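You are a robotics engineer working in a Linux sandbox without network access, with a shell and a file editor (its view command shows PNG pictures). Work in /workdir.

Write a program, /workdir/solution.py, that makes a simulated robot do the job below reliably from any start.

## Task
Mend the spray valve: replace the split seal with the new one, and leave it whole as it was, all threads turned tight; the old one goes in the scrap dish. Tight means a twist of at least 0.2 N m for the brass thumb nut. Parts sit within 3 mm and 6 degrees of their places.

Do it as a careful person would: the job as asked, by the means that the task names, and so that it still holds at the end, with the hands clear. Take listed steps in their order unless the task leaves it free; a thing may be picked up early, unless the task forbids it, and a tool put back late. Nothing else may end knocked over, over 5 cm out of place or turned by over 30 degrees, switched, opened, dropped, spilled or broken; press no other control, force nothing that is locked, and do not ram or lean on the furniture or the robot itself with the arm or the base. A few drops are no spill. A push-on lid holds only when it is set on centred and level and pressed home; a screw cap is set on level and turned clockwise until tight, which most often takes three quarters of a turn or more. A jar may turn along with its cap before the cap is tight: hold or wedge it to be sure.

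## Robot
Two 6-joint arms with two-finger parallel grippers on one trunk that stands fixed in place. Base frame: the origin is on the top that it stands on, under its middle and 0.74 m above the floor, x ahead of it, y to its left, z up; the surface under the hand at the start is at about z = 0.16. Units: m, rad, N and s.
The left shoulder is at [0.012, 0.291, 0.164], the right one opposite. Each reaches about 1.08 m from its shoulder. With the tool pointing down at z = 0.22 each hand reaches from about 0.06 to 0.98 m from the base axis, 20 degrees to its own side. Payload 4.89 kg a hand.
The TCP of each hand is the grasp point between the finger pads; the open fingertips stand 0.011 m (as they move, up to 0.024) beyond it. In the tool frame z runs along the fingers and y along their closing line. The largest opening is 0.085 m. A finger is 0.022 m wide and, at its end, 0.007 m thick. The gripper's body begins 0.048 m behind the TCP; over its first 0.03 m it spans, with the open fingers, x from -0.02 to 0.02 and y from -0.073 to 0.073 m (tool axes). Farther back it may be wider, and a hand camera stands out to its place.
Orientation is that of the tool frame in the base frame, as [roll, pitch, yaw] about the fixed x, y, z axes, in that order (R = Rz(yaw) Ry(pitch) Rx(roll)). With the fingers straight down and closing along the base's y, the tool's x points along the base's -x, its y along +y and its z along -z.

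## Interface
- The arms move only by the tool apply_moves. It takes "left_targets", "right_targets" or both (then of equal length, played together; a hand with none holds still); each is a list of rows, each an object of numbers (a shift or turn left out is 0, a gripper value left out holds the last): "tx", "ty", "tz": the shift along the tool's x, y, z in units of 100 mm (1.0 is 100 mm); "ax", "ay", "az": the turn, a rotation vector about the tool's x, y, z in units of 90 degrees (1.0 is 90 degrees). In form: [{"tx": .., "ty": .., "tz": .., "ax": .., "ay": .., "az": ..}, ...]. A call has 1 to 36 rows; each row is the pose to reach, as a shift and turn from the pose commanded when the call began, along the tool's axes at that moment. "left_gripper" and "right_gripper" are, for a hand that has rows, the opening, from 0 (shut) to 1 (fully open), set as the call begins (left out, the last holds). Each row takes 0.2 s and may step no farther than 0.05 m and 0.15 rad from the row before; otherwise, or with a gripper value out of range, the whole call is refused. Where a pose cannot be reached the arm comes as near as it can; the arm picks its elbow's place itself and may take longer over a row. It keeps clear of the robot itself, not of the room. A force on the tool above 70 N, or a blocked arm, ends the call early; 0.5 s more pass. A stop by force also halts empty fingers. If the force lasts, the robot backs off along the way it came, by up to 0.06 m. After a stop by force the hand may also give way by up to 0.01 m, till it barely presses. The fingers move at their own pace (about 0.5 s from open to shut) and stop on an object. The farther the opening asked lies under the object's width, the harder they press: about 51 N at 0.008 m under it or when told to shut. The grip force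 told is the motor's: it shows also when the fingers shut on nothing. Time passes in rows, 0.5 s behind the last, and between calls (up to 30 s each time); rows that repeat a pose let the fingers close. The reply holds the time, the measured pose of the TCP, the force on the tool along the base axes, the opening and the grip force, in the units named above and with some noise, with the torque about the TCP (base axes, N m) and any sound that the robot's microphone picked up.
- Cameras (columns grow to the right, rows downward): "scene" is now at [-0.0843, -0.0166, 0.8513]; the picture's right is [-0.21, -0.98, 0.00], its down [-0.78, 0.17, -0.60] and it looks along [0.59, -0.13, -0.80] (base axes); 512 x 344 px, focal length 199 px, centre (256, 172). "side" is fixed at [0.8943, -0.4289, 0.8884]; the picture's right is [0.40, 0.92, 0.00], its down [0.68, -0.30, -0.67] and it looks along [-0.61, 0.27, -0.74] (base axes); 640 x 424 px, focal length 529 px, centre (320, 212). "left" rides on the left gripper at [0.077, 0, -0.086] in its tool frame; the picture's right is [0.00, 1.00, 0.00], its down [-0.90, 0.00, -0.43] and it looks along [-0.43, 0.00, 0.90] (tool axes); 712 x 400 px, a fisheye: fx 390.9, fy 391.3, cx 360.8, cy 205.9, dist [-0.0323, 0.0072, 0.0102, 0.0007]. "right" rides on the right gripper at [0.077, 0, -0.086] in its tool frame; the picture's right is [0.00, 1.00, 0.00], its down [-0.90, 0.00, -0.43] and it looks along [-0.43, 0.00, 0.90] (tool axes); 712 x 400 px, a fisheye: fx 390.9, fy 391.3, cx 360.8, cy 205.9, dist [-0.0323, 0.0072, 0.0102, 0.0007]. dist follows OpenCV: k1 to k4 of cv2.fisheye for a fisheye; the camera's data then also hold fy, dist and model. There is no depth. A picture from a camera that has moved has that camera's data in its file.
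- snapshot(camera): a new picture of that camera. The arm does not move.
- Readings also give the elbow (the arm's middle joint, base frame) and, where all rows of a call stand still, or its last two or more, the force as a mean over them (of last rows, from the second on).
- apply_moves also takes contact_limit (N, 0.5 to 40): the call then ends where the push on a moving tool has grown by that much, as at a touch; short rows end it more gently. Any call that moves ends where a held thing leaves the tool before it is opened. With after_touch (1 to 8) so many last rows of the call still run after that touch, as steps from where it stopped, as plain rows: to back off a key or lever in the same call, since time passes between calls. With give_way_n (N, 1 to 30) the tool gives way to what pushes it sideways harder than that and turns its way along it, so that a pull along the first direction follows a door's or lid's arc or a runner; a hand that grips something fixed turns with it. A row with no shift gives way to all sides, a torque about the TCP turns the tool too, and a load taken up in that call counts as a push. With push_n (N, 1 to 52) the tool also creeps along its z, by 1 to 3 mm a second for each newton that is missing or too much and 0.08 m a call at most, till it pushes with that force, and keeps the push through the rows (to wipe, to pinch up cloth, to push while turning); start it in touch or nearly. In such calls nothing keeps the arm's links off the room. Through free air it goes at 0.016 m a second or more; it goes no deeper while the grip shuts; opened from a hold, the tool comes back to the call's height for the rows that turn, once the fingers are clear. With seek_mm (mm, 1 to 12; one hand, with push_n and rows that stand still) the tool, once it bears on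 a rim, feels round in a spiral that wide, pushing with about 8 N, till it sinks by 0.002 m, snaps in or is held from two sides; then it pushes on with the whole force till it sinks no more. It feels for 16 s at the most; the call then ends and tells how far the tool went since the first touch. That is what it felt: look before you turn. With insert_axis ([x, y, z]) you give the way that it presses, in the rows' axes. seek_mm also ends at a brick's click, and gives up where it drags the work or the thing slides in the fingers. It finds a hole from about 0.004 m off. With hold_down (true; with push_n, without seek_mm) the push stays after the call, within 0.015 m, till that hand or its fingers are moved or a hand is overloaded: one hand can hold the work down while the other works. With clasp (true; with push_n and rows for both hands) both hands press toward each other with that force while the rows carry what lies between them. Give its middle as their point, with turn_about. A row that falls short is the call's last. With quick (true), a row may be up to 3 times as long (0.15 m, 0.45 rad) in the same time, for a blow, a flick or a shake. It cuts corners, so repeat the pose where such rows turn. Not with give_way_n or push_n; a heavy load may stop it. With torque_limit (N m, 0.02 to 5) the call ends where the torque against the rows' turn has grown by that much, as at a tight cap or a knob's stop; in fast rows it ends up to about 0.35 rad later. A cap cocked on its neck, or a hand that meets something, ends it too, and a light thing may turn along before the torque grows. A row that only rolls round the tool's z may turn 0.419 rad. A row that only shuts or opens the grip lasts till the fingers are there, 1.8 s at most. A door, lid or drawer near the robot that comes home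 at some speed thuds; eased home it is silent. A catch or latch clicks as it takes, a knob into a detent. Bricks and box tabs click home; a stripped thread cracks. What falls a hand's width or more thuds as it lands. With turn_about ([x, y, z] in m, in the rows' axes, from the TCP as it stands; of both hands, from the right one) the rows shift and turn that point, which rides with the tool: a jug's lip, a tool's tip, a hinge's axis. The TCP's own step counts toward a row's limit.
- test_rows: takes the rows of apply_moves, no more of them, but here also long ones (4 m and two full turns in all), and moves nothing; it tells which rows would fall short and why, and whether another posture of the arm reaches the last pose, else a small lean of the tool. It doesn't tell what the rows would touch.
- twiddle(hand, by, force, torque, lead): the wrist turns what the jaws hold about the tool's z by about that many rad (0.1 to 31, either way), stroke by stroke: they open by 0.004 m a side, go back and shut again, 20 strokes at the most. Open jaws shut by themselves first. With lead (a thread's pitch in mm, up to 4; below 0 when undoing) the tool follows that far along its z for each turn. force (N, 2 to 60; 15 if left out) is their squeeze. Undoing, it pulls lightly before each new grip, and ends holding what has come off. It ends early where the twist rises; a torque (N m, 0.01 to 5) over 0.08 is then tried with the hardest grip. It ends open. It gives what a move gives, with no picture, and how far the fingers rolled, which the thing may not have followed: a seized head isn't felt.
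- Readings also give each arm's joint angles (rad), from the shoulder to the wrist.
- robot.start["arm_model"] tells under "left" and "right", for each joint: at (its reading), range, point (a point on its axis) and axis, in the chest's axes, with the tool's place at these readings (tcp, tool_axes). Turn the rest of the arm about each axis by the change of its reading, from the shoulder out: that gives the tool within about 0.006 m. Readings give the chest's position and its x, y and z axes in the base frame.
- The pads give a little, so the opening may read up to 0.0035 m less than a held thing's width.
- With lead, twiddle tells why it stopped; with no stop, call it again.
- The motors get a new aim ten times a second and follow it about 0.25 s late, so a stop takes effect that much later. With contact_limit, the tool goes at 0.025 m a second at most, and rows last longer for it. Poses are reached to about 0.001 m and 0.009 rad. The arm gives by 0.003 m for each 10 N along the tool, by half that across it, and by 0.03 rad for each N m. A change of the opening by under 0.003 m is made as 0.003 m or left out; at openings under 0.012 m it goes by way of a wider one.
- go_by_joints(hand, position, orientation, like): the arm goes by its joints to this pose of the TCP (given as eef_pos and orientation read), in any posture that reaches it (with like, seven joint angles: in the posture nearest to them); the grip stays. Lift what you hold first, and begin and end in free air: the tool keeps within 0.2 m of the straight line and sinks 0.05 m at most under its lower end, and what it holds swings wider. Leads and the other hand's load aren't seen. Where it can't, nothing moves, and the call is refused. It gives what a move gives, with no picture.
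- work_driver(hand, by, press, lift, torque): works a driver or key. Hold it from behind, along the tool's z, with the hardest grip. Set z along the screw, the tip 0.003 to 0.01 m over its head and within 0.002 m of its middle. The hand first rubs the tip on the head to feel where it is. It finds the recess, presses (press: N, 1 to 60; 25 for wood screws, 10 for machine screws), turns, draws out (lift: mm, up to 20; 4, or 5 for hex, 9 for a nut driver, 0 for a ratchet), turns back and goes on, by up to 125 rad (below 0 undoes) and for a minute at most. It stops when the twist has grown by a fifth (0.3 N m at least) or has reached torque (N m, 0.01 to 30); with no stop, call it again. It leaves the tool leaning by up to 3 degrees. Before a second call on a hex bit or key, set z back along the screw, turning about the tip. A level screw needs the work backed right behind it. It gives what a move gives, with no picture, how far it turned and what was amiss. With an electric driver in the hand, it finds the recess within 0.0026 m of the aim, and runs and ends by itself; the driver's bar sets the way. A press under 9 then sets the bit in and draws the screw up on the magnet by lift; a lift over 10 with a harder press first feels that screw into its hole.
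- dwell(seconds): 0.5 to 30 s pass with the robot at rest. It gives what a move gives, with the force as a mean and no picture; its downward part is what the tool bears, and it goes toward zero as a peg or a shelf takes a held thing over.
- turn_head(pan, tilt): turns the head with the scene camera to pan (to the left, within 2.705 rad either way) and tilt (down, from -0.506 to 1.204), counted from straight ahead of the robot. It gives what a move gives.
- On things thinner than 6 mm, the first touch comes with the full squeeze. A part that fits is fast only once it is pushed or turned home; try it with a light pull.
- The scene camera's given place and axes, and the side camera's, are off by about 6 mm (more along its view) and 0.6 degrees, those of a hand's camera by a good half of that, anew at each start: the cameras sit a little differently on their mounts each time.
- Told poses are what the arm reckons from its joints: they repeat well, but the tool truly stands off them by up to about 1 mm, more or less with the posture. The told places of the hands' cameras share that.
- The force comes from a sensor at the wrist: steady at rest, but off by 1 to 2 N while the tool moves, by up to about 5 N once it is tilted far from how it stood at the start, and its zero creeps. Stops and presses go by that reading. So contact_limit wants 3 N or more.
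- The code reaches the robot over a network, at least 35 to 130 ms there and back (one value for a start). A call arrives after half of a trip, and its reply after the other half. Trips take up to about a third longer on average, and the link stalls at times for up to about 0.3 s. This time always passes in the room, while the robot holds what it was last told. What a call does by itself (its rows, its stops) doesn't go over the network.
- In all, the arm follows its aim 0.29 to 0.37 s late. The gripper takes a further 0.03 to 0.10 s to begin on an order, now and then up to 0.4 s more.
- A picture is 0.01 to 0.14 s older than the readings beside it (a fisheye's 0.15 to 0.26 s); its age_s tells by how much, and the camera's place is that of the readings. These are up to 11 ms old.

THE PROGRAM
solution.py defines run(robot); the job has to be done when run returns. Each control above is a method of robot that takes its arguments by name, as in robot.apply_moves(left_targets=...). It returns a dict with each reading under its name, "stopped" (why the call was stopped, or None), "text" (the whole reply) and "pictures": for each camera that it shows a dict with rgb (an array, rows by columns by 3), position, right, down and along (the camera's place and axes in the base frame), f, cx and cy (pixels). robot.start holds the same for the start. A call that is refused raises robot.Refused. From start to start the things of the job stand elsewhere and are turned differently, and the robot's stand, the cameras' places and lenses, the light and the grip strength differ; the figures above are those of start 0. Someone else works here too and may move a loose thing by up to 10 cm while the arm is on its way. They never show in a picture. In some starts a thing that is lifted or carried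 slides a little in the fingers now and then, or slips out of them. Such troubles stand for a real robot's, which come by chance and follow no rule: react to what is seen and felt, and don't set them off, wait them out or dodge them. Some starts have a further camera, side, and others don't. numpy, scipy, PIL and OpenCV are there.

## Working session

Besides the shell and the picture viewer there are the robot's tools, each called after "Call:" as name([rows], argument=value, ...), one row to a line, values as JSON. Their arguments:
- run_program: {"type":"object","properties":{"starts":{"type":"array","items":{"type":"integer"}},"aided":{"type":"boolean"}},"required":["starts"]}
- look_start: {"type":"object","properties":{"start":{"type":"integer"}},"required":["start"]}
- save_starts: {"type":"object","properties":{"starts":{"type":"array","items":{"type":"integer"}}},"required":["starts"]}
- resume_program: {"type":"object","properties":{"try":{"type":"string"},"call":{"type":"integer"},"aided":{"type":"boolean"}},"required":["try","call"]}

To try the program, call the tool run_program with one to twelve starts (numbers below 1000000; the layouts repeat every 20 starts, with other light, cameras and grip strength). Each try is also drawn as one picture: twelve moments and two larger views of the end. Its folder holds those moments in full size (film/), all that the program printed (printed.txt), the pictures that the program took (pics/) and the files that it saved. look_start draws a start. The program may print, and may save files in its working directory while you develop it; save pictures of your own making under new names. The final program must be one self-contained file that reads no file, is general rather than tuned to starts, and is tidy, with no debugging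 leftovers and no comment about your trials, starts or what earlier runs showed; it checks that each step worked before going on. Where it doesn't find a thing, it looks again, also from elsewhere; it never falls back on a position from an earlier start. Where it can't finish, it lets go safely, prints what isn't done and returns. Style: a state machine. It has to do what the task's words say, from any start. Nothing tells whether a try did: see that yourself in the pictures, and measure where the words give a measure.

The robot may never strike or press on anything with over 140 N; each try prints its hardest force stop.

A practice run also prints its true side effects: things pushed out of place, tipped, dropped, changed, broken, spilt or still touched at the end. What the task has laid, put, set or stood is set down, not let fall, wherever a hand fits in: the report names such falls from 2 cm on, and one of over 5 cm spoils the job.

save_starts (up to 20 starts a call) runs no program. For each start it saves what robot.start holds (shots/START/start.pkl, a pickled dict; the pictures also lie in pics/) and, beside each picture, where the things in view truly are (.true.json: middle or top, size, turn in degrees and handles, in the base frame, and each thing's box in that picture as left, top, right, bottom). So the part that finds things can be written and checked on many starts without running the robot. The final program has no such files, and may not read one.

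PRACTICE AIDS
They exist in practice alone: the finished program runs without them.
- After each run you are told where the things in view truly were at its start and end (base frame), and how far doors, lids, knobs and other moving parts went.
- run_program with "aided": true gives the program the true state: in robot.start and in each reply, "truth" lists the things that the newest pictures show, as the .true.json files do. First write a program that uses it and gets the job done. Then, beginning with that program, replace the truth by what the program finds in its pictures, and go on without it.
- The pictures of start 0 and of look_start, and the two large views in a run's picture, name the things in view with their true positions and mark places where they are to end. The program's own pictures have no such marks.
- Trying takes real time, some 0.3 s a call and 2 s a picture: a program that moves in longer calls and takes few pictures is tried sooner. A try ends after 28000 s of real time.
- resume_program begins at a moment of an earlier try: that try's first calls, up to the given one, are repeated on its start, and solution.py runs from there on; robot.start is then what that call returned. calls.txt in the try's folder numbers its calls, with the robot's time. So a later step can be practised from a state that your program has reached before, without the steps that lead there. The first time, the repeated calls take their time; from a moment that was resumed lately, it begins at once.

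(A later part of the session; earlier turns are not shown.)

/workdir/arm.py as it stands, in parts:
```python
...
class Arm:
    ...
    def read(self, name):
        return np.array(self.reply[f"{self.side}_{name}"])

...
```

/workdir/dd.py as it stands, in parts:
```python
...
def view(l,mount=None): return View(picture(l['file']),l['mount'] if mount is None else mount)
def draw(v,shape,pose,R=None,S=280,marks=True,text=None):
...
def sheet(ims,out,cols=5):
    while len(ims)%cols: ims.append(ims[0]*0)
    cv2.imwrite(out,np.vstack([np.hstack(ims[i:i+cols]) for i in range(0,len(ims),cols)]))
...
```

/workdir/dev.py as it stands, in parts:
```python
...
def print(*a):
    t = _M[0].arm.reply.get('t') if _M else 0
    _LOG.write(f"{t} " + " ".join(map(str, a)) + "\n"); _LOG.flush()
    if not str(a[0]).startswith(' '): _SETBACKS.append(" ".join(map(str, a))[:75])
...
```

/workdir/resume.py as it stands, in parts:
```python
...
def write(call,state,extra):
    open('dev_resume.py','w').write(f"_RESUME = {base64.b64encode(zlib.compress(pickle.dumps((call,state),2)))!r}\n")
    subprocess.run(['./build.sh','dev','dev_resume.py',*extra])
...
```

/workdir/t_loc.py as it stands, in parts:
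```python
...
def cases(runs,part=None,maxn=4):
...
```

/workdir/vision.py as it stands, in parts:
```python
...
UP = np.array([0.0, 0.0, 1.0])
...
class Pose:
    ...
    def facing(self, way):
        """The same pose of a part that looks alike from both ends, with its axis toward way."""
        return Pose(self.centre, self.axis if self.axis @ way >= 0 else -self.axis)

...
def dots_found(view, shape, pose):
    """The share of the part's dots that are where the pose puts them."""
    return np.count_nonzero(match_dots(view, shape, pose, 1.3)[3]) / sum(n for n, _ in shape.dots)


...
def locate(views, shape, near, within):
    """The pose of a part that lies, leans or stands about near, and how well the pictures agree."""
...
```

```bash
cd /workdir; cat runs/023_start14/log.txt | cut -c1-200 | sed -n 1,190p
```

```text
347.7  == find spray face call 223
355.0    examine [349.0 -239.1 18.0] -> [349.0 -239.0 18.2] t0 mark 0.86 true [350.0 -239.0 18.0] t0 pic 229
355.0  == grasp spray face call 229
355.0       test left hand would fall short: row 3, 4 (row 3: joint 3 at its end (1 is at the shoulder); short by 0.002 m and 0.07 rad; a
355.0       test left hand would fall short: row 3, 4, 5, 6, 7, 11, 12 (row 3: joint 3 at its end (1 is at the shoulder); short by 0.004 
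355.0       test left hand would fall short: row 3, 4, 5, 6, 7, 8, 9, 10, 11, 12, 13 (row 3: joint 3 at its end (1 is at the shoulder); s
355.0       test left hand would fall short: row 3, 4, 5, 6, 7, 9, 10, 11, 12, 13 (row 3: joint 3 at its end (1 is at the shoulder); shor
355.0       test left hand would fall short: row 3, 4, 5, 6, 7, 8, 9, 10, 11, 12, 13 (row 3: joint 3 at its end (1 is at the shoulder); s
355.0    plan [350.1 -230.9 30.8] [ 1.44  0.87 -0.72]
359.9       238 [350.6 -230.6 30.9] F[2.1, -1.8, 0.2] T-0.23 w0.0696 g0.1 q2.395  
368.2    close spray face [0.3 -0.2 -0.4] mark 0.75
368.2    close spray face [0.3 -0.2 -0.4] mark 0.75
369.4       242 [350.5 -230.4 66.0] F[1.5, -1.7, 0.1] T-0.17 w0.052 g23.4 q2.395  
376.1  == lay spray face call 244
376.1    park [350.0 -240.0 10.5] -0.00
379.2       247 [337.4 -240.4 42.4] F[-1.6, -0.4, 1.0] T0.03 w0.052 g23.0 q1.087 30 (left hand): the force on the to 
388.9  == find spray face call 249
397.1    examine [350.4 -239.9 34.1] -> [350.8 -243.1 33.8] t94 mark 0.77 true [352.0 -243.0 34.0] t90 pic 255
397.1  == grasp spray face call 255
397.1    plan [357.5 -243.1 46.1] [ 0.    0.5  -0.72]
402.2       259 [357.1 -243.1 46.3] F[0.4, -1.3, 1.5] T-0.04 w0.0692 g0.0 q0.778  
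409.5    close spray face [0.1 0.1 0.2] mark 0.62
409.5    close spray face [0.0 0.1 0.2] mark 0.62
411.1       263 [357.3 -243.1 81.1] F[0.2, -1.3, 0.7] T-0.06 w0.0512 g16.4 q0.778  
417.2  == lay spray face call 265
417.2       test left hand would fall short: row 6, 7, 8 (row 6: the arm would meet the robot's body; short by 0.038 m and 0.0 rad; no cl
417.2       test left hand would fall short: row 5, 6, 7, 8 (row 5: the arm would meet the robot's body; short by 0.012 m and 0.0 rad; an
417.2    park [360.0 -290.0 10.5] -0.40
418.8       270 [352.7 -289.6 60.5] F[-0.7, 0.1, 2.3] T0.0 w0.0512 g16.3 q0.611 29 (left hand): the arm was blocked {'the left forearm leant on something, up to 103 N': '', 'hardest press of base, tru
425.2 lay (spray face): stopped in row 29 (left hand): the arm was blocked (forearm on something outside); the commanded pose is now the measured one
425.2  == recover spray face call 270
425.2       271 [352.7 -289.2 181.5] F[-0.6, -1.0, 0.2] T0.09 w0.0512 g16.8 q0.625  {'the left forearm leant on something, up to 51 N': '', 'hardest press of base, trunk or arm so far': '101 N'}
428.4  == lay spray face call 271
428.4       test left hand would fall short: row 6, 7, 8 (row 6: the arm would meet the robot's body; short by 0.039 m and 0.0 rad; anoth
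428.4       test left hand would fall short: row 5, 6, 7, 8 (row 5: the arm would meet the robot's body; short by 0.013 m and 0.0 rad; an
428.4    park [250.0 140.0 10.5] -0.00
428.4       275 [239.6 140.5 183.7] F[-1.2, -0.8, 0.4] T0.05 w0.0508 g14.4 q0.864  {'hardest press of base, trunk or arm so far': '101 N'}
431.8       276 [239.9 140.8 27.9] F[-1.5, -0.8, 0.7] T0.05 w0.0504 g16.7 q0.862 32 (left hand): the force on the to {'hardest press of base, trunk or arm so far': '101 N'}
439.0       277 [238.9 140.8 27.9] F[-1.9, -0.5, 0.8] T0.03 w0.0688 g0.1 q0.864  {'hardest press of base, trunk or arm so far': '101 N'}
440.4       278 [239.2 141.2 165.8] F[-1.3, -0.8, 0.5] T0.06 w0.0688 g0.0 q0.862  {'hardest press of base, trunk or arm so far': '101 N'}
442.3  == find spray face call 278
442.3       279 [239.3 141.0 165.5] F[-1.4, -0.7, 0.7] T0.05 w0.0688 g0.1 q0.862  {'hardest press of base, trunk or arm so far': '101 N'}
443.1       280 [239.3 141.0 165.5] F[-1.4, -0.6, 0.3] T0.04 w0.0688 g0.1 q0.862  {'hardest press of base, trunk or arm so far': '101 N'}
444.0       281 [249.1 141.2 165.5] F[-0.9, -1.0, 1.0] T0.0 w0.0688 g0.1 q-0.082  {'hardest press of base, trunk or arm so far': '101 N'}
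447.2       283 [249.9 141.2 165.1] F[-1.0, -1.2, 1.0] T0.01 w0.0688 g0.1 q1.215  {'hardest press of base, trunk or arm so far': '101 N'}
450.3    examine [249.6 140.8 17.6] -> [247.1 141.6 10.6] t0 mark 0.73 true [248.0 141.0 10.0] t180 pic 284
450.3  == grasp spray face call 284
450.3    plan [247.1 141.6 26.6] [ 0.  0. -0.]
450.3       286 [250.0 141.2 165.1] F[-0.9, -1.0, 1.3] T0.01 w0.0688 g0.1 q1.215  {'hardest press of base, trunk or arm so far': '101 N'}
451.8       287 [247.0 141.1 164.9] F[-0.5, -0.8, 1.0] T0.02 w0.0688 g0.1 q0.564  {'hardest press of base, trunk or arm so far': '101 N'}
453.6       288 [247.3 141.1 26.3] F[-0.7, -0.8, 1.2] T0.01 w0.0688 g0.1 q0.567  {'hardest press of base, trunk or arm so far': '101 N'}
460.0       289 [247.3 141.1 26.4] F[-0.6, -0.8, 1.3] T0.02 w0.0688 g0.1 q0.567  {'hardest press of base, trunk or arm so far': '101 N'}
461.2    close spray face [-0.2 -0.3 0.9] mark 0.58
461.2    close spray face [-0.2 -0.3 0.9] mark 0.58
461.2       291 [247.2 141.1 26.6] F[-0.9, 0.0, 4.3] T0.0 w0.0504 g18.5 q0.572  {'hardest press of base, trunk or arm so far': '101 N'}
462.3       292 [247.2 141.1 61.3] F[-0.9, -0.8, 0.8] T0.0 w0.0504 g18.4 q0.572  {'hardest press of base, trunk or arm so far': '101 N'}
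464.5       293 [246.8 141.1 165.2] F[-0.9, -0.9, 0.5] T0.0 w0.0504 g17.6 q0.572  {'hardest press of base, trunk or arm so far': '101 N'}
465.7  == fit spray face call 293
465.7       294 [313.9 -97.0 163.6] F[-0.7, -0.9, 0.7] T0.02 w0.0504 g18.5 q0.881  {'hardest press of base, trunk or arm so far': '101 N'}
468.2    track True [280.5 -95.7 103.5]
468.2    stud [280.1 -96.7 114.2] pic 295
468.2    held [-0.4 -0.1 20.1] ok True true [315.0 -97.0 142.0] t179 w0.0504 g18.5
468.2       296 [281.0 -96.4 156.9] F[-0.8, -0.6, 0.7] T0.01 w0.0504 g17.5 q0.929  {'hardest press of base, trunk or arm so far': '101 N'}
470.8       297 [280.6 -96.1 139.7] F[-0.8, -1.7, 1.9] T0.01 w0.0504 g18.1 q0.929 6 (left hand): the force on the too {'hardest press of base, trunk or arm so far': '101 N'}
472.5       298 [279.0 -96.6 139.6] F[-0.2, -1.0, 1.6] T0.02 w0.0504 g17.7 q0.932 3 (left hand): it sank and bears ag {'the left tool went since the first touch': [-0.002, -0.0002, 0.0], 'hardest pres
477.2 fit (spray face): it does not go over the stud
477.2  == recover spray face call 298
477.2       299 [279.0 -96.8 164.7] F[-0.9, -0.9, 0.5] T0.01 w0.0504 g18.0 q0.93  {'hardest press of base, trunk or arm so far': '101 N'}
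478.4  == fit spray face call 299
478.4       300 [314.6 -96.5 164.7] F[-1.1, -0.8, 0.6] T0.01 w0.0504 g18.2 q0.88  {'hardest press of base, trunk or arm so far': '101 N'}
479.7    track True [280.3 -96.1 103.5]
479.7    stud [280.1 -96.7 114.2] pic 301
479.7    held [-0.1 0.0 20.0] ok True true [316.0 -97.0 143.0] t180 w0.0504 g18.2
479.7       302 [280.2 -97.2 156.8] F[-0.7, -1.0, 0.5] T0.01 w0.0504 g17.8 q0.93  {'hardest press of base, trunk or arm so far': '101 N'}
482.2       303 [281.0 -97.3 139.6] F[-0.6, -0.9, 1.9] T0.02 w0.0504 g17.8 q0.929 6 (left hand): the force on the too {'hardest press of base, trunk or arm so far': '101 N'}
483.9       304 [279.2 -96.2 139.4] F[0.2, -1.8, 1.1] T0.02 w0.0504 g18.5 q0.929 3 (left hand): it sank and bears ag {'the left tool went since the first touch': [-0.0015, 0.001, 0.0], 'hardest press 
488.8 fit (spray face): it does not go over the stud
488.8  == recover spray face call 304
488.8       305 [279.2 -96.1 165.4] F[-1.0, -0.7, 0.4] T0.0 w0.0504 g18.2 q0.929  {'hardest press of base, trunk or arm so far': '101 N'}
490.0  == fit spray face call 305
490.0       306 [315.4 -96.5 164.7] F[-1.3, -0.9, 1.1] T0.01 w0.0504 g18.1 q0.878  {'hardest press of base, trunk or arm so far': '101 N'}
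491.3    track True [280.6 -96.2 103.5]
491.3    stud [280.2 -96.7 114.2] pic 307
491.3    held [-0.4 -0.0 20.0] ok True true [316.0 -97.0 144.0] t180 w0.0504 g18.1
491.3       308 [279.3 -96.4 156.1] F[-0.6, -0.8, 1.3] T0.01 w0.0504 g17.7 q0.934  {'hardest press of base, trunk or arm so far': '101 N'}
493.8       309 [279.6 -97.0 139.3] F[-1.1, -1.2, 1.9] T0.02 w0.0504 g18.6 q0.934 6 (left hand): the force on the too {'hardest press of base, trunk or arm so far': '101 N'}
495.6       310 [280.6 -97.5 130.1] F[-0.7, -0.7, 2.3] T0.03 w0.0504 g17.8 q0.923 3 (left hand): it sank and bears ag {'the left tool went since the first touch': [0.0007, -0.0005, -0.009], 'hardest p
500.3 fit (spray face): it does not go over the stud
500.3  == recover spray face call 310
500.3       311 [280.3 -97.5 164.5] F[-0.7, -1.0, 0.0] T0.01 w0.0504 g17.5 q0.93  {'hardest press of base, trunk or arm so far': '101 N'}
501.7  == fit spray face call 311
501.7       312 [315.5 -96.5 164.4] F[-1.2, -0.9, 0.1] T0.01 w0.0504 g17.1 q0.88  {'hardest press of base, trunk or arm so far': '101 N'}
503.0    track True [281.1 -96.9 103.5]
503.0    stud [280.3 -96.6 114.2] pic 313
503.0    held [3.6 -0.1 8.2] ok False true [314.0 -97.0 156.0] t167 w0.0504 g17.1
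503.0  == lay spray face call 313
503.0    park [360.0 -20.0 10.5] -0.00
503.0       315 [363.4 -19.4 164.9] F[-0.6, -0.9, 0.8] T0.0 w0.0504 g16.8 q0.716  {'hardest press of base, trunk or arm so far': '101 N'}
505.6       316 [363.4 -20.2 24.3] F[-1.0, -0.9, 2.0] T0.02 w0.0504 g16.9 q0.716 29 (left hand): the force on the to {'hardest press of base, trunk or arm so far': '101 N'}
512.4       317 [363.4 -20.2 24.2] F[-0.9, -0.8, 0.8] T0.02 w0.0696 g0.0 q0.716  {'hardest press of base, trunk or arm so far': '101 N'}
513.2       318 [363.1 -19.7 164.8] F[-1.0, -1.0, 0.5] T0.0 w0.0696 g0.0 q0.716  {'hardest press of base, trunk or arm so far': '101 N'}
515.0  == find spray face call 318
515.0       319 [363.2 -19.9 164.8] F[-0.9, -1.1, 0.5] T0.01 w0.0696 g0.0 q0.716  {'hardest press of base, trunk or arm so far': '101 N'}
515.9       320 [363.2 -19.9 164.9] F[-1.2, -1.0, 0.4] T0.0 w0.0696 g0.0 q0.716  {'hardest press of base, trunk or arm so far': '101 N'}
516.7       321 [359.6 -19.8 164.9] F[-0.8, -0.9, 0.6] T0.0 w0.0696 g0.1 q1.363  {'hardest press of base, trunk or arm so far': '101 N'}
518.7       323 [359.8 -20.3 164.9] F[-0.8, -0.9, 0.5] T0.02 w0.0696 g0.0 q0.07  {'hardest press of base, trunk or arm so far': '101 N'}
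521.9    examine [359.8 -20.3 16.1] -> [364.0 -18.5 10.6] t0 mark 0.75 true [314.0 -97.0 156.0] t167 pic 324
521.9  == grasp spray face call 324
521.9    plan [364.0 -18.5 26.6] [ 0.  0. -0.]
521.9       326 [359.8 -20.3 164.9] F[-1.0, -0.5, 0.8] T0.01 w0.0696 g0.0 q0.073  {'hardest press of base, trunk or arm so far': '101 N'}
523.3       327 [363.8 -19.1 165.1] F[-0.7, -0.8, 0.8] T0.01 w0.0696 g0.1 q0.714  {'hardest press of base, trunk or arm so far': '101 N'}
524.9       328 [364.3 -18.7 26.9] F[-0.8, -0.9, 1.1] T0.02 w0.0696 g0.0 q0.71  {'hardest press of base, trunk or arm so far': '101 N'}
531.2       329 [364.3 -18.7 27.1] F[-1.0, -0.9, 1.2] T0.01 w0.0696 g0.0 q0.71  {'hardest press of base, trunk or arm so far': '101 N'}
532.4    close spray face [0.4 -0.1 0.7] mark 0.51
532.4    close spray face [0.0 -0.1 0.9] mark 0.54
532.4       331 [364.3 -18.8 27.3] F[-0.8, -1.0, 3.2] T0.01 w0.0504 g17.7 q0.707  {'hardest press of base, trunk or arm so far': '101 N'}
534.0       332 [363.8 -18.6 61.7] F[-0.8, -0.9, 0.1] T0.01 w0.0504 g17.9 q0.705  {'hardest press of base, trunk or arm so far': '101 N'}
536.2       333 [364.0 -17.6 165.2] F[-0.8, -1.2, 0.3] T0.0 w0.0472 g0.1 q0.703 3 (left hand): the held thing left  {'hardest press of base, trunk or arm so far': '101 N'}
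537.6 grasp (spray face): stopped in row 3 (left hand): the held thing left the tool; the commanded pose is now the measured one
537.6  == recover spray face call 333
537.6       334 [364.1 -17.7 165.0] F[-0.5, -1.2, 0.5] T0.01 w0.0472 g0.1 q0.707  {'hardest press of base, trunk or arm so far': '101 N'}
538.4  == find spray face call 334
538.4       335 [364.0 -17.7 165.0] F[-0.8, -1.1, 0.7] T0.0 w0.0692 g0.1 q0.707  {'hardest press of base, trunk or arm so far': '101 N'}
539.5       336 [364.0 -17.7 165.0] F[-0.8, -0.9, 0.2] T0.0 w0.0692 g0.0 q0.707  {'hardest press of base, trunk or arm so far': '101 N'}
540.3       337 [364.0 -17.7 164.8] F[-0.8, -0.8, 0.5] T0.01 w0.0692 g0.1 q0.063  {'hardest press of base, trunk or arm so far': '101 N'}
541.7       339 [364.0 -17.6 165.3] F[-0.5, -1.0, 0.4] T0.01 w0.0692 g0.1 q1.358  {'hardest press of base, trunk or arm so far': '101 N'}
544.8       341 [364.0 -17.6 165.3] F[-0.6, -1.2, 0.3] T0.01 w0.0692 g0.0 q1.358  {'hardest press of base, trunk or arm so far': '101 N'}
546.5       342 [364.0 -17.7 165.0] F[-0.9, -1.3, 0.5] T0.01 w0.0692 g0.0 q2.313  {'hardest press of base, trunk or arm so far': '101 N'}
548.2       344 [363.8 -17.8 164.7] F[-0.8, -1.0, 0.7] T0.02 w0.0692 g0.0 q-0.487  {'hardest press of base, trunk or arm so far': '101 N'}
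554.4       345 [363.7 -17.9 165.0] F[-0.7, -1.2, 0.7] T0.0 w0.0692 g0.1 q-1.248  {'hardest press of base, trunk or arm so far': '101 N'}
556.6    examine [364.0 -17.6 10.5] -> [364.0 -17.6 10.5] t0 mark 0.00 true [381.0 35.0 10.0] t0 pic 346
556.6       347 [363.6 -17.0 250.4] F[-0.8, -0.7, 0.2] T0.01 w0.0692 g0.0 q-1.244  {'hardest press of base, trunk or arm so far': '101 N'}
559.0       348 [329.7 270.3 250.1] F[0.6, -1.8, 0.6] T-0.11 w0.0692 g0.0 q0.03  {'hardest press of base, trunk or arm so far': '101 N'}
564.0       350 [329.3 70.0 249.1] F[0.0, -1.3, 0.6] T-0.08 w0.0692 g0.0 q0.382  {'hardest press of base, trunk or arm so far': '101 N'}
566.4       352 [330.9 -130.1 249.2] F[0.4, -1.1, 0.9] T-0.06 w0.0692 g0.0 q0.642  {'hardest press of base, trunk or arm so far': '101 N'}
568.7       354 [330.5 -329.6 249.9] F[0.5, -1.2, 0.6] T-0.05 w0.0692 g0.2 q0.826  {'hardest press of base, trunk or arm so far': '101 N'}
570.9       356 [330.3 -330.3 250.6] F[-0.5, -1.3, 0.5] T-0.01 w0.0692 g0.1 q1.031  {'hardest press of base, trunk or arm so far': '101 N'}
572.8       358 [330.9 -130.0 249.9] F[-0.9, -1.2, 0.5] T0.0 w0.0692 g0.1 q0.855  {'hardest press of base, trunk or arm so far': '101 N'}
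575.1       360 [330.3 70.1 249.5] F[-0.4, -1.1, 0.5] T-0.01 w0.0692 g0.0 q0.572  {'hardest press of base, trunk or arm so far': '101 N'}
577.4       362 [329.4 269.7 250.5] F[-0.3, -1.3, 0.6] T-0.01 w0.0692 g0.0 q0.051  {'hardest press of base, trunk or arm so far': '101 N'}
579.5       364 [329.4 269.7 250.5] F[-0.6, -1.4, 0.7] T-0.01 w0.0692 g0.2 q0.051  {'hardest press of base, trunk or arm so far': '101 N'}
580.8       365 [383.7 34.4 163.9] F[-0.8, -0.8, 0.7] T0.0 w0.0692 g0.0 q-0.042  {'hardest press of base, trunk or arm so far': '101 N'}
583.2       367 [381.7 34.7 165.8] F[-0.5, -1.3, 1.0] T-0.01 w0.0692 g0.0 q1.253  {'hardest press of base, trunk or arm so far': '101 N'}
586.4    examine [382.0 34.0 10.5] -> [380.5 35.5 10.5] t0 mark 0.95 true [381.0 35.0 10.0] t0 pic 368
586.4  == grasp spray face call 368
586.4    plan [380.5 35.5 26.5] [-0.72  0.   -0.  ]
586.4       370 [381.6 34.7 165.7] F[-0.8, -1.4, 0.6] T-0.01 w0.0692 g0.1 q1.255  {'hardest press of base, trunk or arm so far': '101 N'}
587.8       371 [380.5 34.9 164.6] F[-0.5, -0.8, 0.5] T0.0 w0.0692 g0.1 q-0.117  {'hardest press of base, trunk or arm so far': '101 N'}
590.6       372 [380.8 35.1 26.2] F[-0.7, -0.9, 0.7] T0.01 w0.0692 g0.0 q-0.115  {'hardest press of base, trunk or arm so far': '101 N'}
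596.9       373 [380.9 35.1 26.4] F[-0.7, -0.3, 1.0] T0.02 w0.0692 g0.0 q-0.115  {'hardest press of base, trunk or arm so far': '101 N'}
598.1    close spray face [0.3 0.0 -0.5] mark 0.74
598.1    close spray face [0.3 0.0 -0.5] mark 0.74
598.1       375 [381.0 35.0 26.7] F[-0.2, -0.7, 1.5] T0.0 w0.0508 g18.1 q-0.119  {'hardest press of base, trunk or arm so far': '101 N'}
599.7       376 [380.8 35.0 61.2] F[-0.6, -1.1, 0.3] T0.0 w0.0508 g18.8 q-0.119  {'hardest press of base, trunk or arm so far': '101 N'}
602.0       377 [380.7 35.4 165.6] F[-0.7, -1.0, -0.1] T0.0 w0.0508 g18.1 q-0.115  {'hardest press of base, trunk or arm so far': '101 N'}
603.2  == fit spray face call 377
603.2       378 [315.8 -96.3 164.6] F[-1.0, -0.2, 0.1] T0.0 w0.0508 g17.8 q0.876  {'hardest press of base, trunk or arm so far': '101 N'}
605.4    track True [281.6 -97.0 103.5]
605.4    stud [280.5 -96.8 114.2] pic 379
605.4    held [0.1 -0.3 16.3] ok True true [316.0 -96.0 148.0] t0 w0.0508 g17.8
605.4       380 [280.5 -96.6 152.7] F[-0.9, -0.7, 0.2] T0.0 w0.0508 g17.9 q0.925  {'hardest press of base, trunk or arm so far': '101 N'}
607.8       381 [280.4 -97.0 117.0] F[-1.0, -1.0, 1.6] T0.01 w0.0508 g17.9 q0.927 9 (left hand): the force on the too {'hardest press of base, trunk or arm so far': '101 N'}
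610.3       382 [280.2 -96.9 117.0] F[-1.2, -0.8, 0.7] T0.01 w0.0692 g0.1 q0.927  {'hardest press of base, trunk or arm so far': '101 N'}
611.8       383 [280.3 -97.0 165.4] F[-1.2, -1.0, 0.3] T0.0 w0.0692 g0.0 q0.927  {'hardest press of base, trunk or arm so far': '101 N'}
612.8  == find spray face call 383
612.8       384 [280.3 -97.0 165.1] F[-1.3, -1.0, 0.1] T0.0 w0.0692 g0.0 q0.927  {'hardest press of base, trunk or arm so far': '101 N'}
613.7       385 [280.3 -97.0 165.1] F[-1.0, -0.8, 0.0] T0.0 w0.0692 g0.1 q0.927  {'hardest press of base, trunk or arm so far': '101 N'}
614.5       386 [280.2 -97.0 164.9] F[-0.8, -0.6, 0.2] T0.0 w0.0692 g0.1 q0.278  {'hardest press of base, trunk or arm so far': '101 N'}
616.5       388 [280.1 -96.9 164.6] F[-1.1, -0.6, 0.5] T0.01 w0.0692 g0.1 q1.583  {'hardest press of base, trunk or arm so far': '101 N'}
619.6    examine [280.3 -97.3 100.7] -> [279.8 -96.9 100.5] t0 mark 0.84 true [281.0 -97.0 101.0] t0 pic 389
619.6  == find thumb nut call 389
619.6       390 [279.9 -96.9 164.6] F[-1.1, -0.4, 0.3] T0.01 w0.04 g0.0 q1.583  {'hardest press of base, trunk or arm so far': '101 N'}
621.6       391 [280.4 -97.2 165.7] F[-0.9, -0.6, 0.4] T0.01 w0.04 g0.1 q1.583  {'hardest press of base, trunk or arm so far': '101 N'}
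622.4       392 [199.4 -180.4 165.0] F[-0.7, -0.4, 0.4] T0.01 w0.04 g0.0 q1.772  {'hardest press of base, trunk or arm so far': '101 N'}
624.1       394 [200.5 -180.3 165.2] F[-0.9, -0.8, 0.4] T0.0 w0.04 g0.0 q0.475  {'hardest press of base, trunk or arm so far': '101 N'}
627.2       396 [200.0 -180.6 164.8] F[-0.8, -0.6, 0.6] T0.0 w0.04 g0.1 q2.717  {'hardest press of base, trunk or arm so far': '101 N'}
633.4    examine [199.8 -180.5 5.6] -> [199.7 -180.6 6.8] t0 mark 0.73 true [201.0 -181.0 6.0] t0 pic 397
633.4  == grasp thumb nut call 397
633.4    plan [199.7 -180.6 27.0] [ 0.  0. -0.]
633.4       399 [199.8 -180.4 165.9] F[-1.2, -0.5, 0.4] T0.01 w0.04 g0.1 q2.716  {'hardest press of base, trunk or arm so far': '101 N'}
634.6       400 [199.3 -180.3 165.7] F[-0.8, -0.5, 0.5] T0.0 w0.04 g0.0 q1.122  {'hardest press of base, trunk or arm so far': '101 N'}
637.8       401 [199.0 -180.9 27.4] F[-1.1, -0.3, 0.8] T0.01 w0.04 g0.2 q1.126  {'hardest press of base, trunk or arm so far': '101 N'}
644.1       402 [198.9 -180.8 27.4] F[-1.1, -0.6, 0.9] T0.01 w0.04 g0.0 q1.126  {'hardest press of base, trunk or arm so far': '101 N'}
645.3    close thumb nut [-0.9 -0.1 0.6] mark 0.62
645.3    close thumb nut [-0.8 -0.1 0.4] mark 0.64
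645.3       404 [198.9 -181.0 27.5] F[-1.4, -0.8, 1.2] T0.02 w0.0248 g47.6 q1.131  {'hardest press of base, trunk or arm so far': '101 N'}
646.9       405 [198.8 -181.6 51.5] F[-1.0, -0.1, 0.6] T0.01 w0.012 g0.0 q1.131 6 (left hand): the held thing left  {'hardest press of base, trunk or arm so far': '101 N'}
648.4 grasp (thumb nut): it did not come up
648.4  == recover thumb nut call 405
648.4       406 [198.6 -181.6 164.9] F[-1.3, -0.5, 0.1] T0.0 w0.012 g0.0 q1.129  {'hardest press of base, trunk or arm so far': '101 N'}
```

```bash
cd /workdir; sed -n 190,400p runs/023_start14/log.txt | grep -v "hardest press" | cut -c1-220; cat dd.py; cat t_loc.py; ls runs/023_start14/pics | head -30
```

```text
650.0  == find thumb nut call 406
662.6    examine [198.8 -181.6 6.0] -> [196.9 -183.3 7.0] t0 mark 0.83 true [198.0 -184.0 6.0] t0 pic 414
662.6  == grasp thumb nut call 414
662.6    plan [196.9 -183.3 27.2] [ 0.  0. -0.]
674.5    close thumb nut [-0.5 -0.4 0.1] mark 0.64
674.5    close thumb nut [-0.5 -0.4 0.0] mark 0.64
679.6  == fit thumb nut call 423
681.4    track True [279.7 -96.9 100.5]
681.4    stud [279.7 -97.0 114.2] pic 425
681.4    held [-0.6 -0.1 22.2] ok True true [316.0 -97.0 143.0] t0 w0.0248 g47.7
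683.6  == engage thumb nut call 426
695.3  == screw thumb nut call 431
705.6    track True [280.1 -98.1 100.5]
710.5    close spray face [0.1 0.2 -0.1] mark 0.54
710.5    close spray face [0.1 0.2 -0.1] mark 0.54
784.1 twists [0.08 0.1  0.14 0.07 0.11 0.21 0.27 0.34 0.38]
787.5  == find thumb nut call 484
794.7    examine [280.1 -98.1 117.0] -> [279.3 -97.6 117.3] t0 mark 0.56 true [280.0 -98.0 117.0] t0 pic 490
794.7  == find split seal call 490
798.3    dish [369.1 144.2 0.0] true [0.37, 0.144, 0.013]
805.8    examine [368.7 144.5 9.7] -> [368.9 144.6 9.4] t0 mark 0.79 true [370.0 145.0 9.0] t0 pic 498
805.8  == finish split seal call 498
809.4 The valve is mended and the split seal is in the dish.
815.9    track True [280.2 -98.1 100.5]
821.5    close spray face [0.1 -0.2 -0.8] mark 0.56
821.5    close spray face [0.1 -0.2 -0.8] mark 0.56
867.1  undo [-0.31 -0.26 -0.22 -0.2  -0.17 -0.14 -0.13 -0.08 -0.08 -0.07 -0.06 -0.04
 -0.04 -0.04 -0.04 -0.04 -0.04 -0.04 -0.03 -0.03 -0.04 -0.03 -0.03 -0.03
 -0.04 -0.04 -0.04 -0.04 -0.03 -0.04 -0.04 -0.03 -0.03 -0.03 -0.04 -0.03
 -0.03 -0.03 -0.03 -0.02]
import pickle,glob,json,cv2,numpy as np
from vision import *
NAMES={'brass thumb nut':NUT,'spray face':FACE,'diffuser':DIFFUSER,'new seal':NEW_SEAL,'split seal':OLD_SEAL}
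TN={'thumb nut':'brass thumb nut'}
def load(run):
    L=pickle.load(open(f'runs/{run}/log.pkl','rb'))
    fs=sorted((f for f in glob.glob(f'runs/{run}/pics/*.png') if '/000_' not in f), key=lambda f:int(f.split('/')[-1].split('_')[0]))
    fs=fs[-len(L):]
    for l,f in zip(L,fs): l['file']=f; l['run']=run
    return L
def picture(f):
    d=json.load(open(f[:-3]+'json')); d['rgb']=cv2.imread(f)[:,:,::-1].copy(); return d
def view(l,mount=None): return View(picture(l['file']),l['mount'] if mount is None else mount)
def draw(v,shape,pose,R=None,S=280,marks=True,text=None):
    c=v.project(pose.centre); R=R or int(shape.radius/np.linalg.norm(pose.centre-v.eye)*391*1.7+6)
    A=np.array([[S/(2*R),0,S/2-c[0]*S/(2*R)],[0,S/(2*R),S/2-c[1]*S/(2*R)]])
    im=cv2.warpAffine(v.rgb.astype(np.uint8),A,(S,S),flags=cv2.INTER_CUBIC)[:,:,::-1].copy()
    if marks:
      for m,col in ((match_edges(v,shape,pose,1.5,False),(0,255,0)),(match_dots(v,shape,pose,1.5),(255,0,255))):
        p=v.project(pose.centre+m[0]@pose.frame)@A[:,:2].T+A[:,2]
        for q,w in zip(p,m[3]): cv2.circle(im,tuple(np.round(q*16).astype(int)),16,col if w>.3 else (0,0,255),-1,cv2.LINE_AA,4)
    if text: cv2.putText(im,str(text),(3,14),0,.45,(0,0,0),3); cv2.putText(im,str(text),(3,14),0,.45,(255,255,255),1)
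    return im
def sheet(ims,out,cols=5):
    while len(ims)%cols: ims.append(ims[0]*0)
    cv2.imwrite(out,np.vstack([np.hstack(ims[i:i+cols]) for i in range(0,len(ims),cols)]))
def pairs(L):
    out=[]
    for a,b in zip(L,L[1:]):
        if {'two_views','view_pairs'}&set(a['tag']) and {'two_views','view_pairs'}&set(b['tag']) and b['call']-a['call']<=3 and np.linalg.norm(a['at']-b['at'])<.003 and not (out and out[-1][1] is a): out.append((a,b))
    return out
from dd import *
import sys,time,vision,dataclasses
def cases(runs,part=None,maxn=4):
    for run in runs:
        L=load(run); seen={}
        for a,b in pairs(L):
            if 'examine' not in a['tag'] or (part and a['part']!=part): continue
            name=TN.get(a['part'],a['part']); T=b['truth'].get(name) or a['truth'].get(name)
            if not T or np.linalg.norm(np.array(T['centre'][:2])-a['at'][:2])>.015: continue
            k=(name,round(T['centre'][2],3)); seen[k]=seen.get(k,0)+1
            if seen[k]<=maxn: yield run,a,b,NAMES[name],T
if __name__=='__main__':
  for run,a,b,shape,T in cases(sys.argv[1:],maxn=2):
    V=[view(a),view(b)]; c=np.array(T['centre']); t0=time.time()
    p,s=locate(V,shape,c+[.003,-.002,.002],.02)
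    print(run[4:],b['call'],shape.name[:8],c[2],np.round((p.centre-c)*1e3,1),'tilt',round(np.degrees(p.tilt)),T['tilt'],'mark',round(s,2),'glare',[round(v.glare(c),2) for v in V],f'{time.time()-t0:.1f}s')
262_left.json
262_left.png
266_left.json
266_left.png
268_left.json
268_left.png
280_left.json
280_left.png
294_left.json
294_left.png
296_left.json
296_left.png
303_left.json
303_left.png
325_left.json
325_left.png
327_left.json
327_left.png
334_left.json
334_left.png
339_left.json
339_left.png
345_left.json
345_left.png
352_left.json
352_left.png
358_left.json
358_left.png
368_left.json
368_left.png
```

View /workdir/runs/023_start14/film.png

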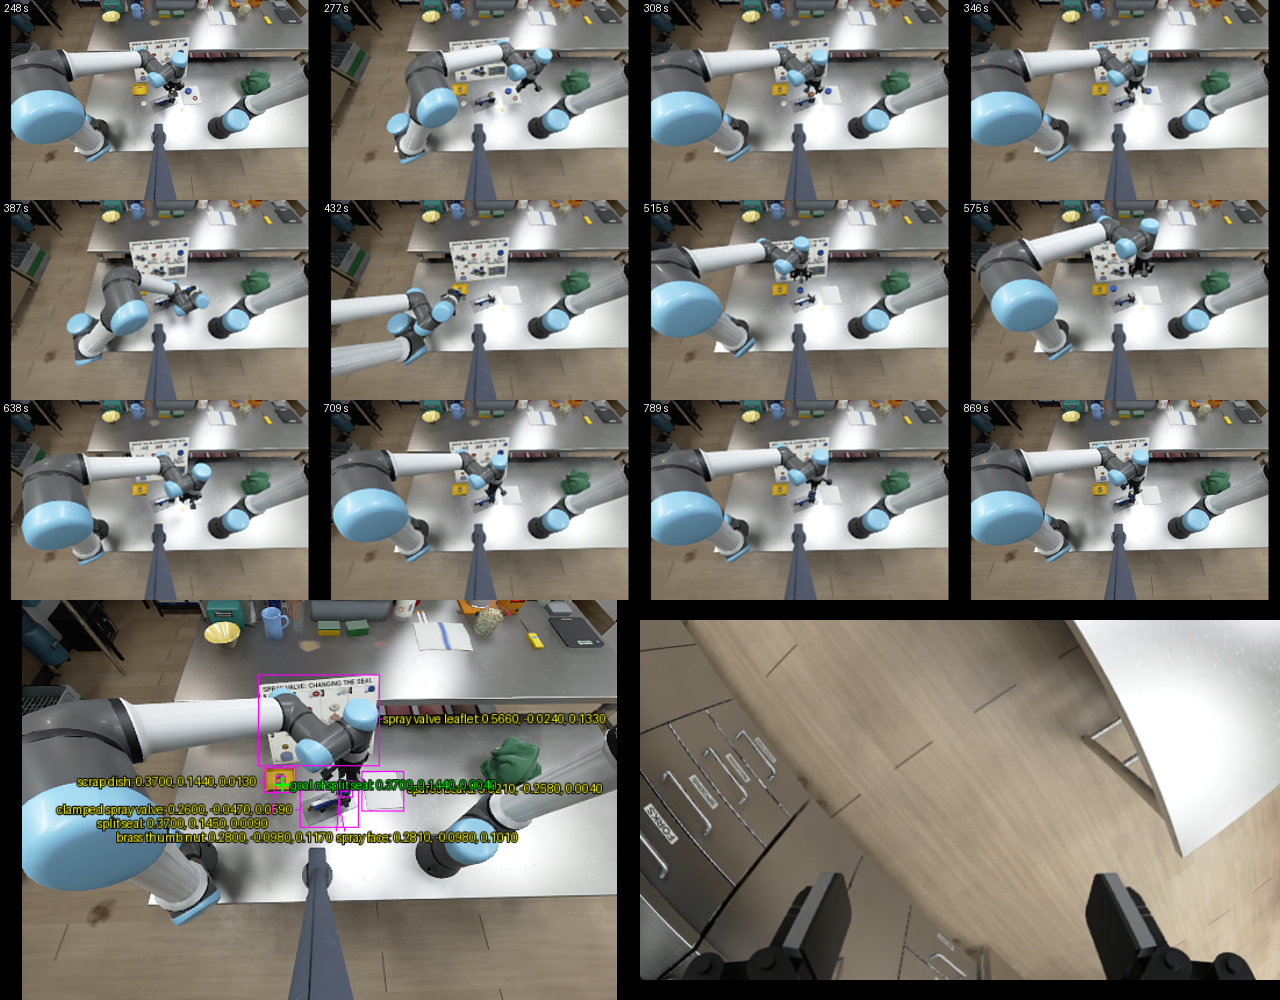

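```bash
cd /workdir; python3 - <<'E'
s=open('t_loc.py').read()
s=s.replace(",'glare',[round(v.glare(c),2) for v in V]",",'dots',[round(dots_found(v,shape,p.facing(UP)),2) for v in V] if shape.dots else ''")
open('t_loc.py','w').write(s)
E
cat > t_face.py <<'E'
from t_loc import *
ims=[]
for run,a,b,shape,T in cases(sys.argv[1:],part='spray face',maxn=3):
    V=[view(a),view(b)]; c=np.array(T['centre'])
    p,s=locate(V,shape,c+[.003,-.002,.002],.02)
    print(run,b['call'],c[2],np.round((p.centre-c)*1e3,1),'tilt',round(np.degrees(p.tilt)),T['tilt'],'mark',round(s,2),[round(dots_found(v,shape,p.facing(UP)),2) for v in V])
    if T['tilt']>100: ims+=[draw(v,shape,p) for v in V]
if ims: sheet(ims,'v/upside.png',4)
E
python3 t_face.py 023_start14 $(cd runs; ls -d 015_* 017_*) 2>&1 | tail -60
```

```text
023_start14 229 0.018 [-1.   0.   0.2] tilt 0 0 mark 0.86 [np.float64(1.0), np.float64(1.0)]
023_start14 255 0.034 [-1.2 -0.1 -0.2] tilt 86 90 mark 0.77 [np.float64(0.0), np.float64(0.0)]
023_start14 284 0.01 [-0.9  0.6  0.6] tilt 0 180 mark 0.73 [np.float64(0.06), np.float64(0.09)]
023_start14 368 0.01 [-0.5  0.5  0.5] tilt 0 0 mark 0.95 [np.float64(1.0), np.float64(1.0)]
023_start14 389 0.101 [-1.2  0.1 -0.5] tilt 0 0 mark 0.84 [np.float64(1.0), np.float64(1.0)]
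015_start1 114 0.018 [ 0.6 -0.1 -0.4] tilt 0 0 mark 0.9 [np.float64(1.0), np.float64(1.0)]
015_start1 225 0.018 [ 0.6 -0.   0.2] tilt 0 0 mark 0.88 [np.float64(1.0), np.float64(1.0)]
015_start1 246 0.101 [-0.3  0.7 -0.4] tilt 0 0 mark 0.85 [np.float64(1.0), np.float64(1.0)]
015_start10 116 0.01 [-0.8  0.1  0.4] tilt 0 0 mark 0.87 [np.float64(0.97), np.float64(1.0)]
015_start10 355 0.01 [-0.7  0.2  0.1] tilt 0 0 mark 0.88 [np.float64(0.97), np.float64(1.0)]
015_start10 376 0.101 [-0.8  0.4 -0.5] tilt 0 0 mark 0.82 [np.float64(1.0), np.float64(1.0)]
015_start11 114 0.018 [-0.3 -0.2 -0.3] tilt 0 0 mark 0.85 [np.float64(0.97), np.float64(1.0)]
015_start11 244 0.018 [-0.2 -0.1 -0.8] tilt 0 0 mark 0.86 [np.float64(1.0), np.float64(1.0)]
015_start11 265 0.101 [-0.3 -0.6 -0.4] tilt 0 0 mark 0.82 [np.float64(1.0), np.float64(1.0)]
015_start12 116 0.018 [0.1 0.9 0.1] tilt 0 0 mark 0.86 [np.float64(1.0), np.float64(1.0)]
015_start12 235 0.018 [ 0.4  0.7 -0.6] tilt 0 0 mark 0.88 [np.float64(1.0), np.float64(1.0)]
015_start12 256 0.101 [-0.1  0.2 -0.6] tilt 0 0 mark 0.86 [np.float64(1.0), np.float64(1.0)]
015_start2 114 0.01 [ 0.7 -0.5  0. ] tilt 0 0 mark 0.79 [np.float64(1.0), np.float64(0.88)]
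015_start2 225 0.01 [ 1.  -0.5 -0.9] tilt 0 0 mark 0.81 [np.float64(0.88), np.float64(1.0)]
015_start2 246 0.101 [-0.4 -0.1 -0.7] tilt 0 0 mark 0.84 [np.float64(1.0), np.float64(1.0)]
015_start29 116 0.018 [ 0.8  0.7 -0.3] tilt 0 0 mark 0.87 [np.float64(1.0), np.float64(1.0)]
015_start29 249 0.018 [ 0.9  0.6 -0.6] tilt 0 0 mark 0.86 [np.float64(1.0), np.float64(1.0)]
015_start29 270 0.101 [ 0.9  0.6 -0.8] tilt 0 0 mark 0.83 [np.float64(1.0), np.float64(1.0)]
015_start3 114 0.01 [ 0.   0.5 -0.3] tilt 0 0 mark 0.89 [np.float64(0.94), np.float64(1.0)]
015_start3 279 0.01 [ 0.   0.2 -0.3] tilt 0 0 mark 0.89 [np.float64(0.94), np.float64(1.0)]
015_start3 300 0.101 [-0.7 -0.4 -0.5] tilt 0 0 mark 0.82 [np.float64(1.0), np.float64(1.0)]
015_start4 136 0.01 [ 0.5 -0.1 -0.4] tilt 0 0 mark 0.89 [np.float64(1.0), np.float64(1.0)]
015_start4 255 0.01 [0.6 0.1 0.4] tilt 0 0 mark 0.89 [np.float64(0.97), np.float64(1.0)]
015_start4 276 0.101 [ 0.5  0.2 -0.4] tilt 0 0 mark 0.8 [np.float64(1.0), np.float64(1.0)]
015_start5 116 0.01 [-1.1  1.1 -0.9] tilt 0 0 mark 0.82 [np.float64(0.69), np.float64(1.0)]
015_start5 249 0.01 [-1.4  0.8 -0. ] tilt 0 0 mark 0.8 [np.float64(0.69), np.float64(1.0)]
015_start5 270 0.101 [-0.3  1.  -0.6] tilt 0 0 mark 0.75 [np.float64(1.0), np.float64(1.0)]
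015_start6 116 0.01 [ 0.   0.5 -0.4] tilt 0 0 mark 0.9 [np.float64(0.94), np.float64(1.0)]
015_start6 227 0.01 [ 0.2  0.4 -0. ] tilt 0 0 mark 0.92 [np.float64(1.0), np.float64(1.0)]
015_start6 248 0.101 [-0.4 -0.1 -0.2] tilt 0 0 mark 0.84 [np.float64(1.0), np.float64(1.0)]
015_start7 116 0.01 [ 0.5 -0.6  0.4] tilt 0 0 mark 0.9 [np.float64(1.0), np.float64(1.0)]
015_start7 242 0.01 [ 0.7 -0.6 -0.4] tilt 0 0 mark 0.95 [np.float64(1.0), np.float64(1.0)]
015_start7 263 0.101 [ 0.5 -0.6 -0.2] tilt 0 0 mark 0.88 [np.float64(1.0), np.float64(1.0)]
015_start9 114 0.018 [-0.1  0.3  0.4] tilt 0 0 mark 0.86 [np.float64(1.0), np.float64(1.0)]
015_start9 264 0.018 [ 0.1  0.4 -0.3] tilt 0 0 mark 0.88 [np.float64(1.0), np.float64(1.0)]
015_start9 285 0.101 [-0.5  0.5 -0.3] tilt 0 0 mark 0.8 [np.float64(1.0), np.float64(1.0)]
017_start13 114 0.01 [-0.7 -0.5  0.2] tilt 0 0 mark 0.89 [np.float64(1.0), np.float64(0.94)]
017_start13 229 0.01 [-0.2 -0.6 -0.2] tilt 0 0 mark 0.92 [np.float64(0.94), np.float64(1.0)]
017_start13 250 0.101 [ 0.2 -0.6 -0.5] tilt 0 0 mark 0.84 [np.float64(1.0), np.float64(1.0)]
017_start14 114 0.018 [-1.  -0.1 -0. ] tilt 0 0 mark 0.87 [np.float64(1.0), np.float64(1.0)]
017_start14 229 0.018 [-1.1  0.   0.1] tilt 0 0 mark 0.86 [np.float64(1.0), np.float64(1.0)]
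017_start14 250 0.101 [-0.8  0.2 -0.3] tilt 0 0 mark 0.84 [np.float64(1.0), np.float64(1.0)]
017_start4 116 0.01 [ 0.9 -0.5  0.1] tilt 0 0 mark 0.88 [np.float64(1.0), np.float64(1.0)]
```

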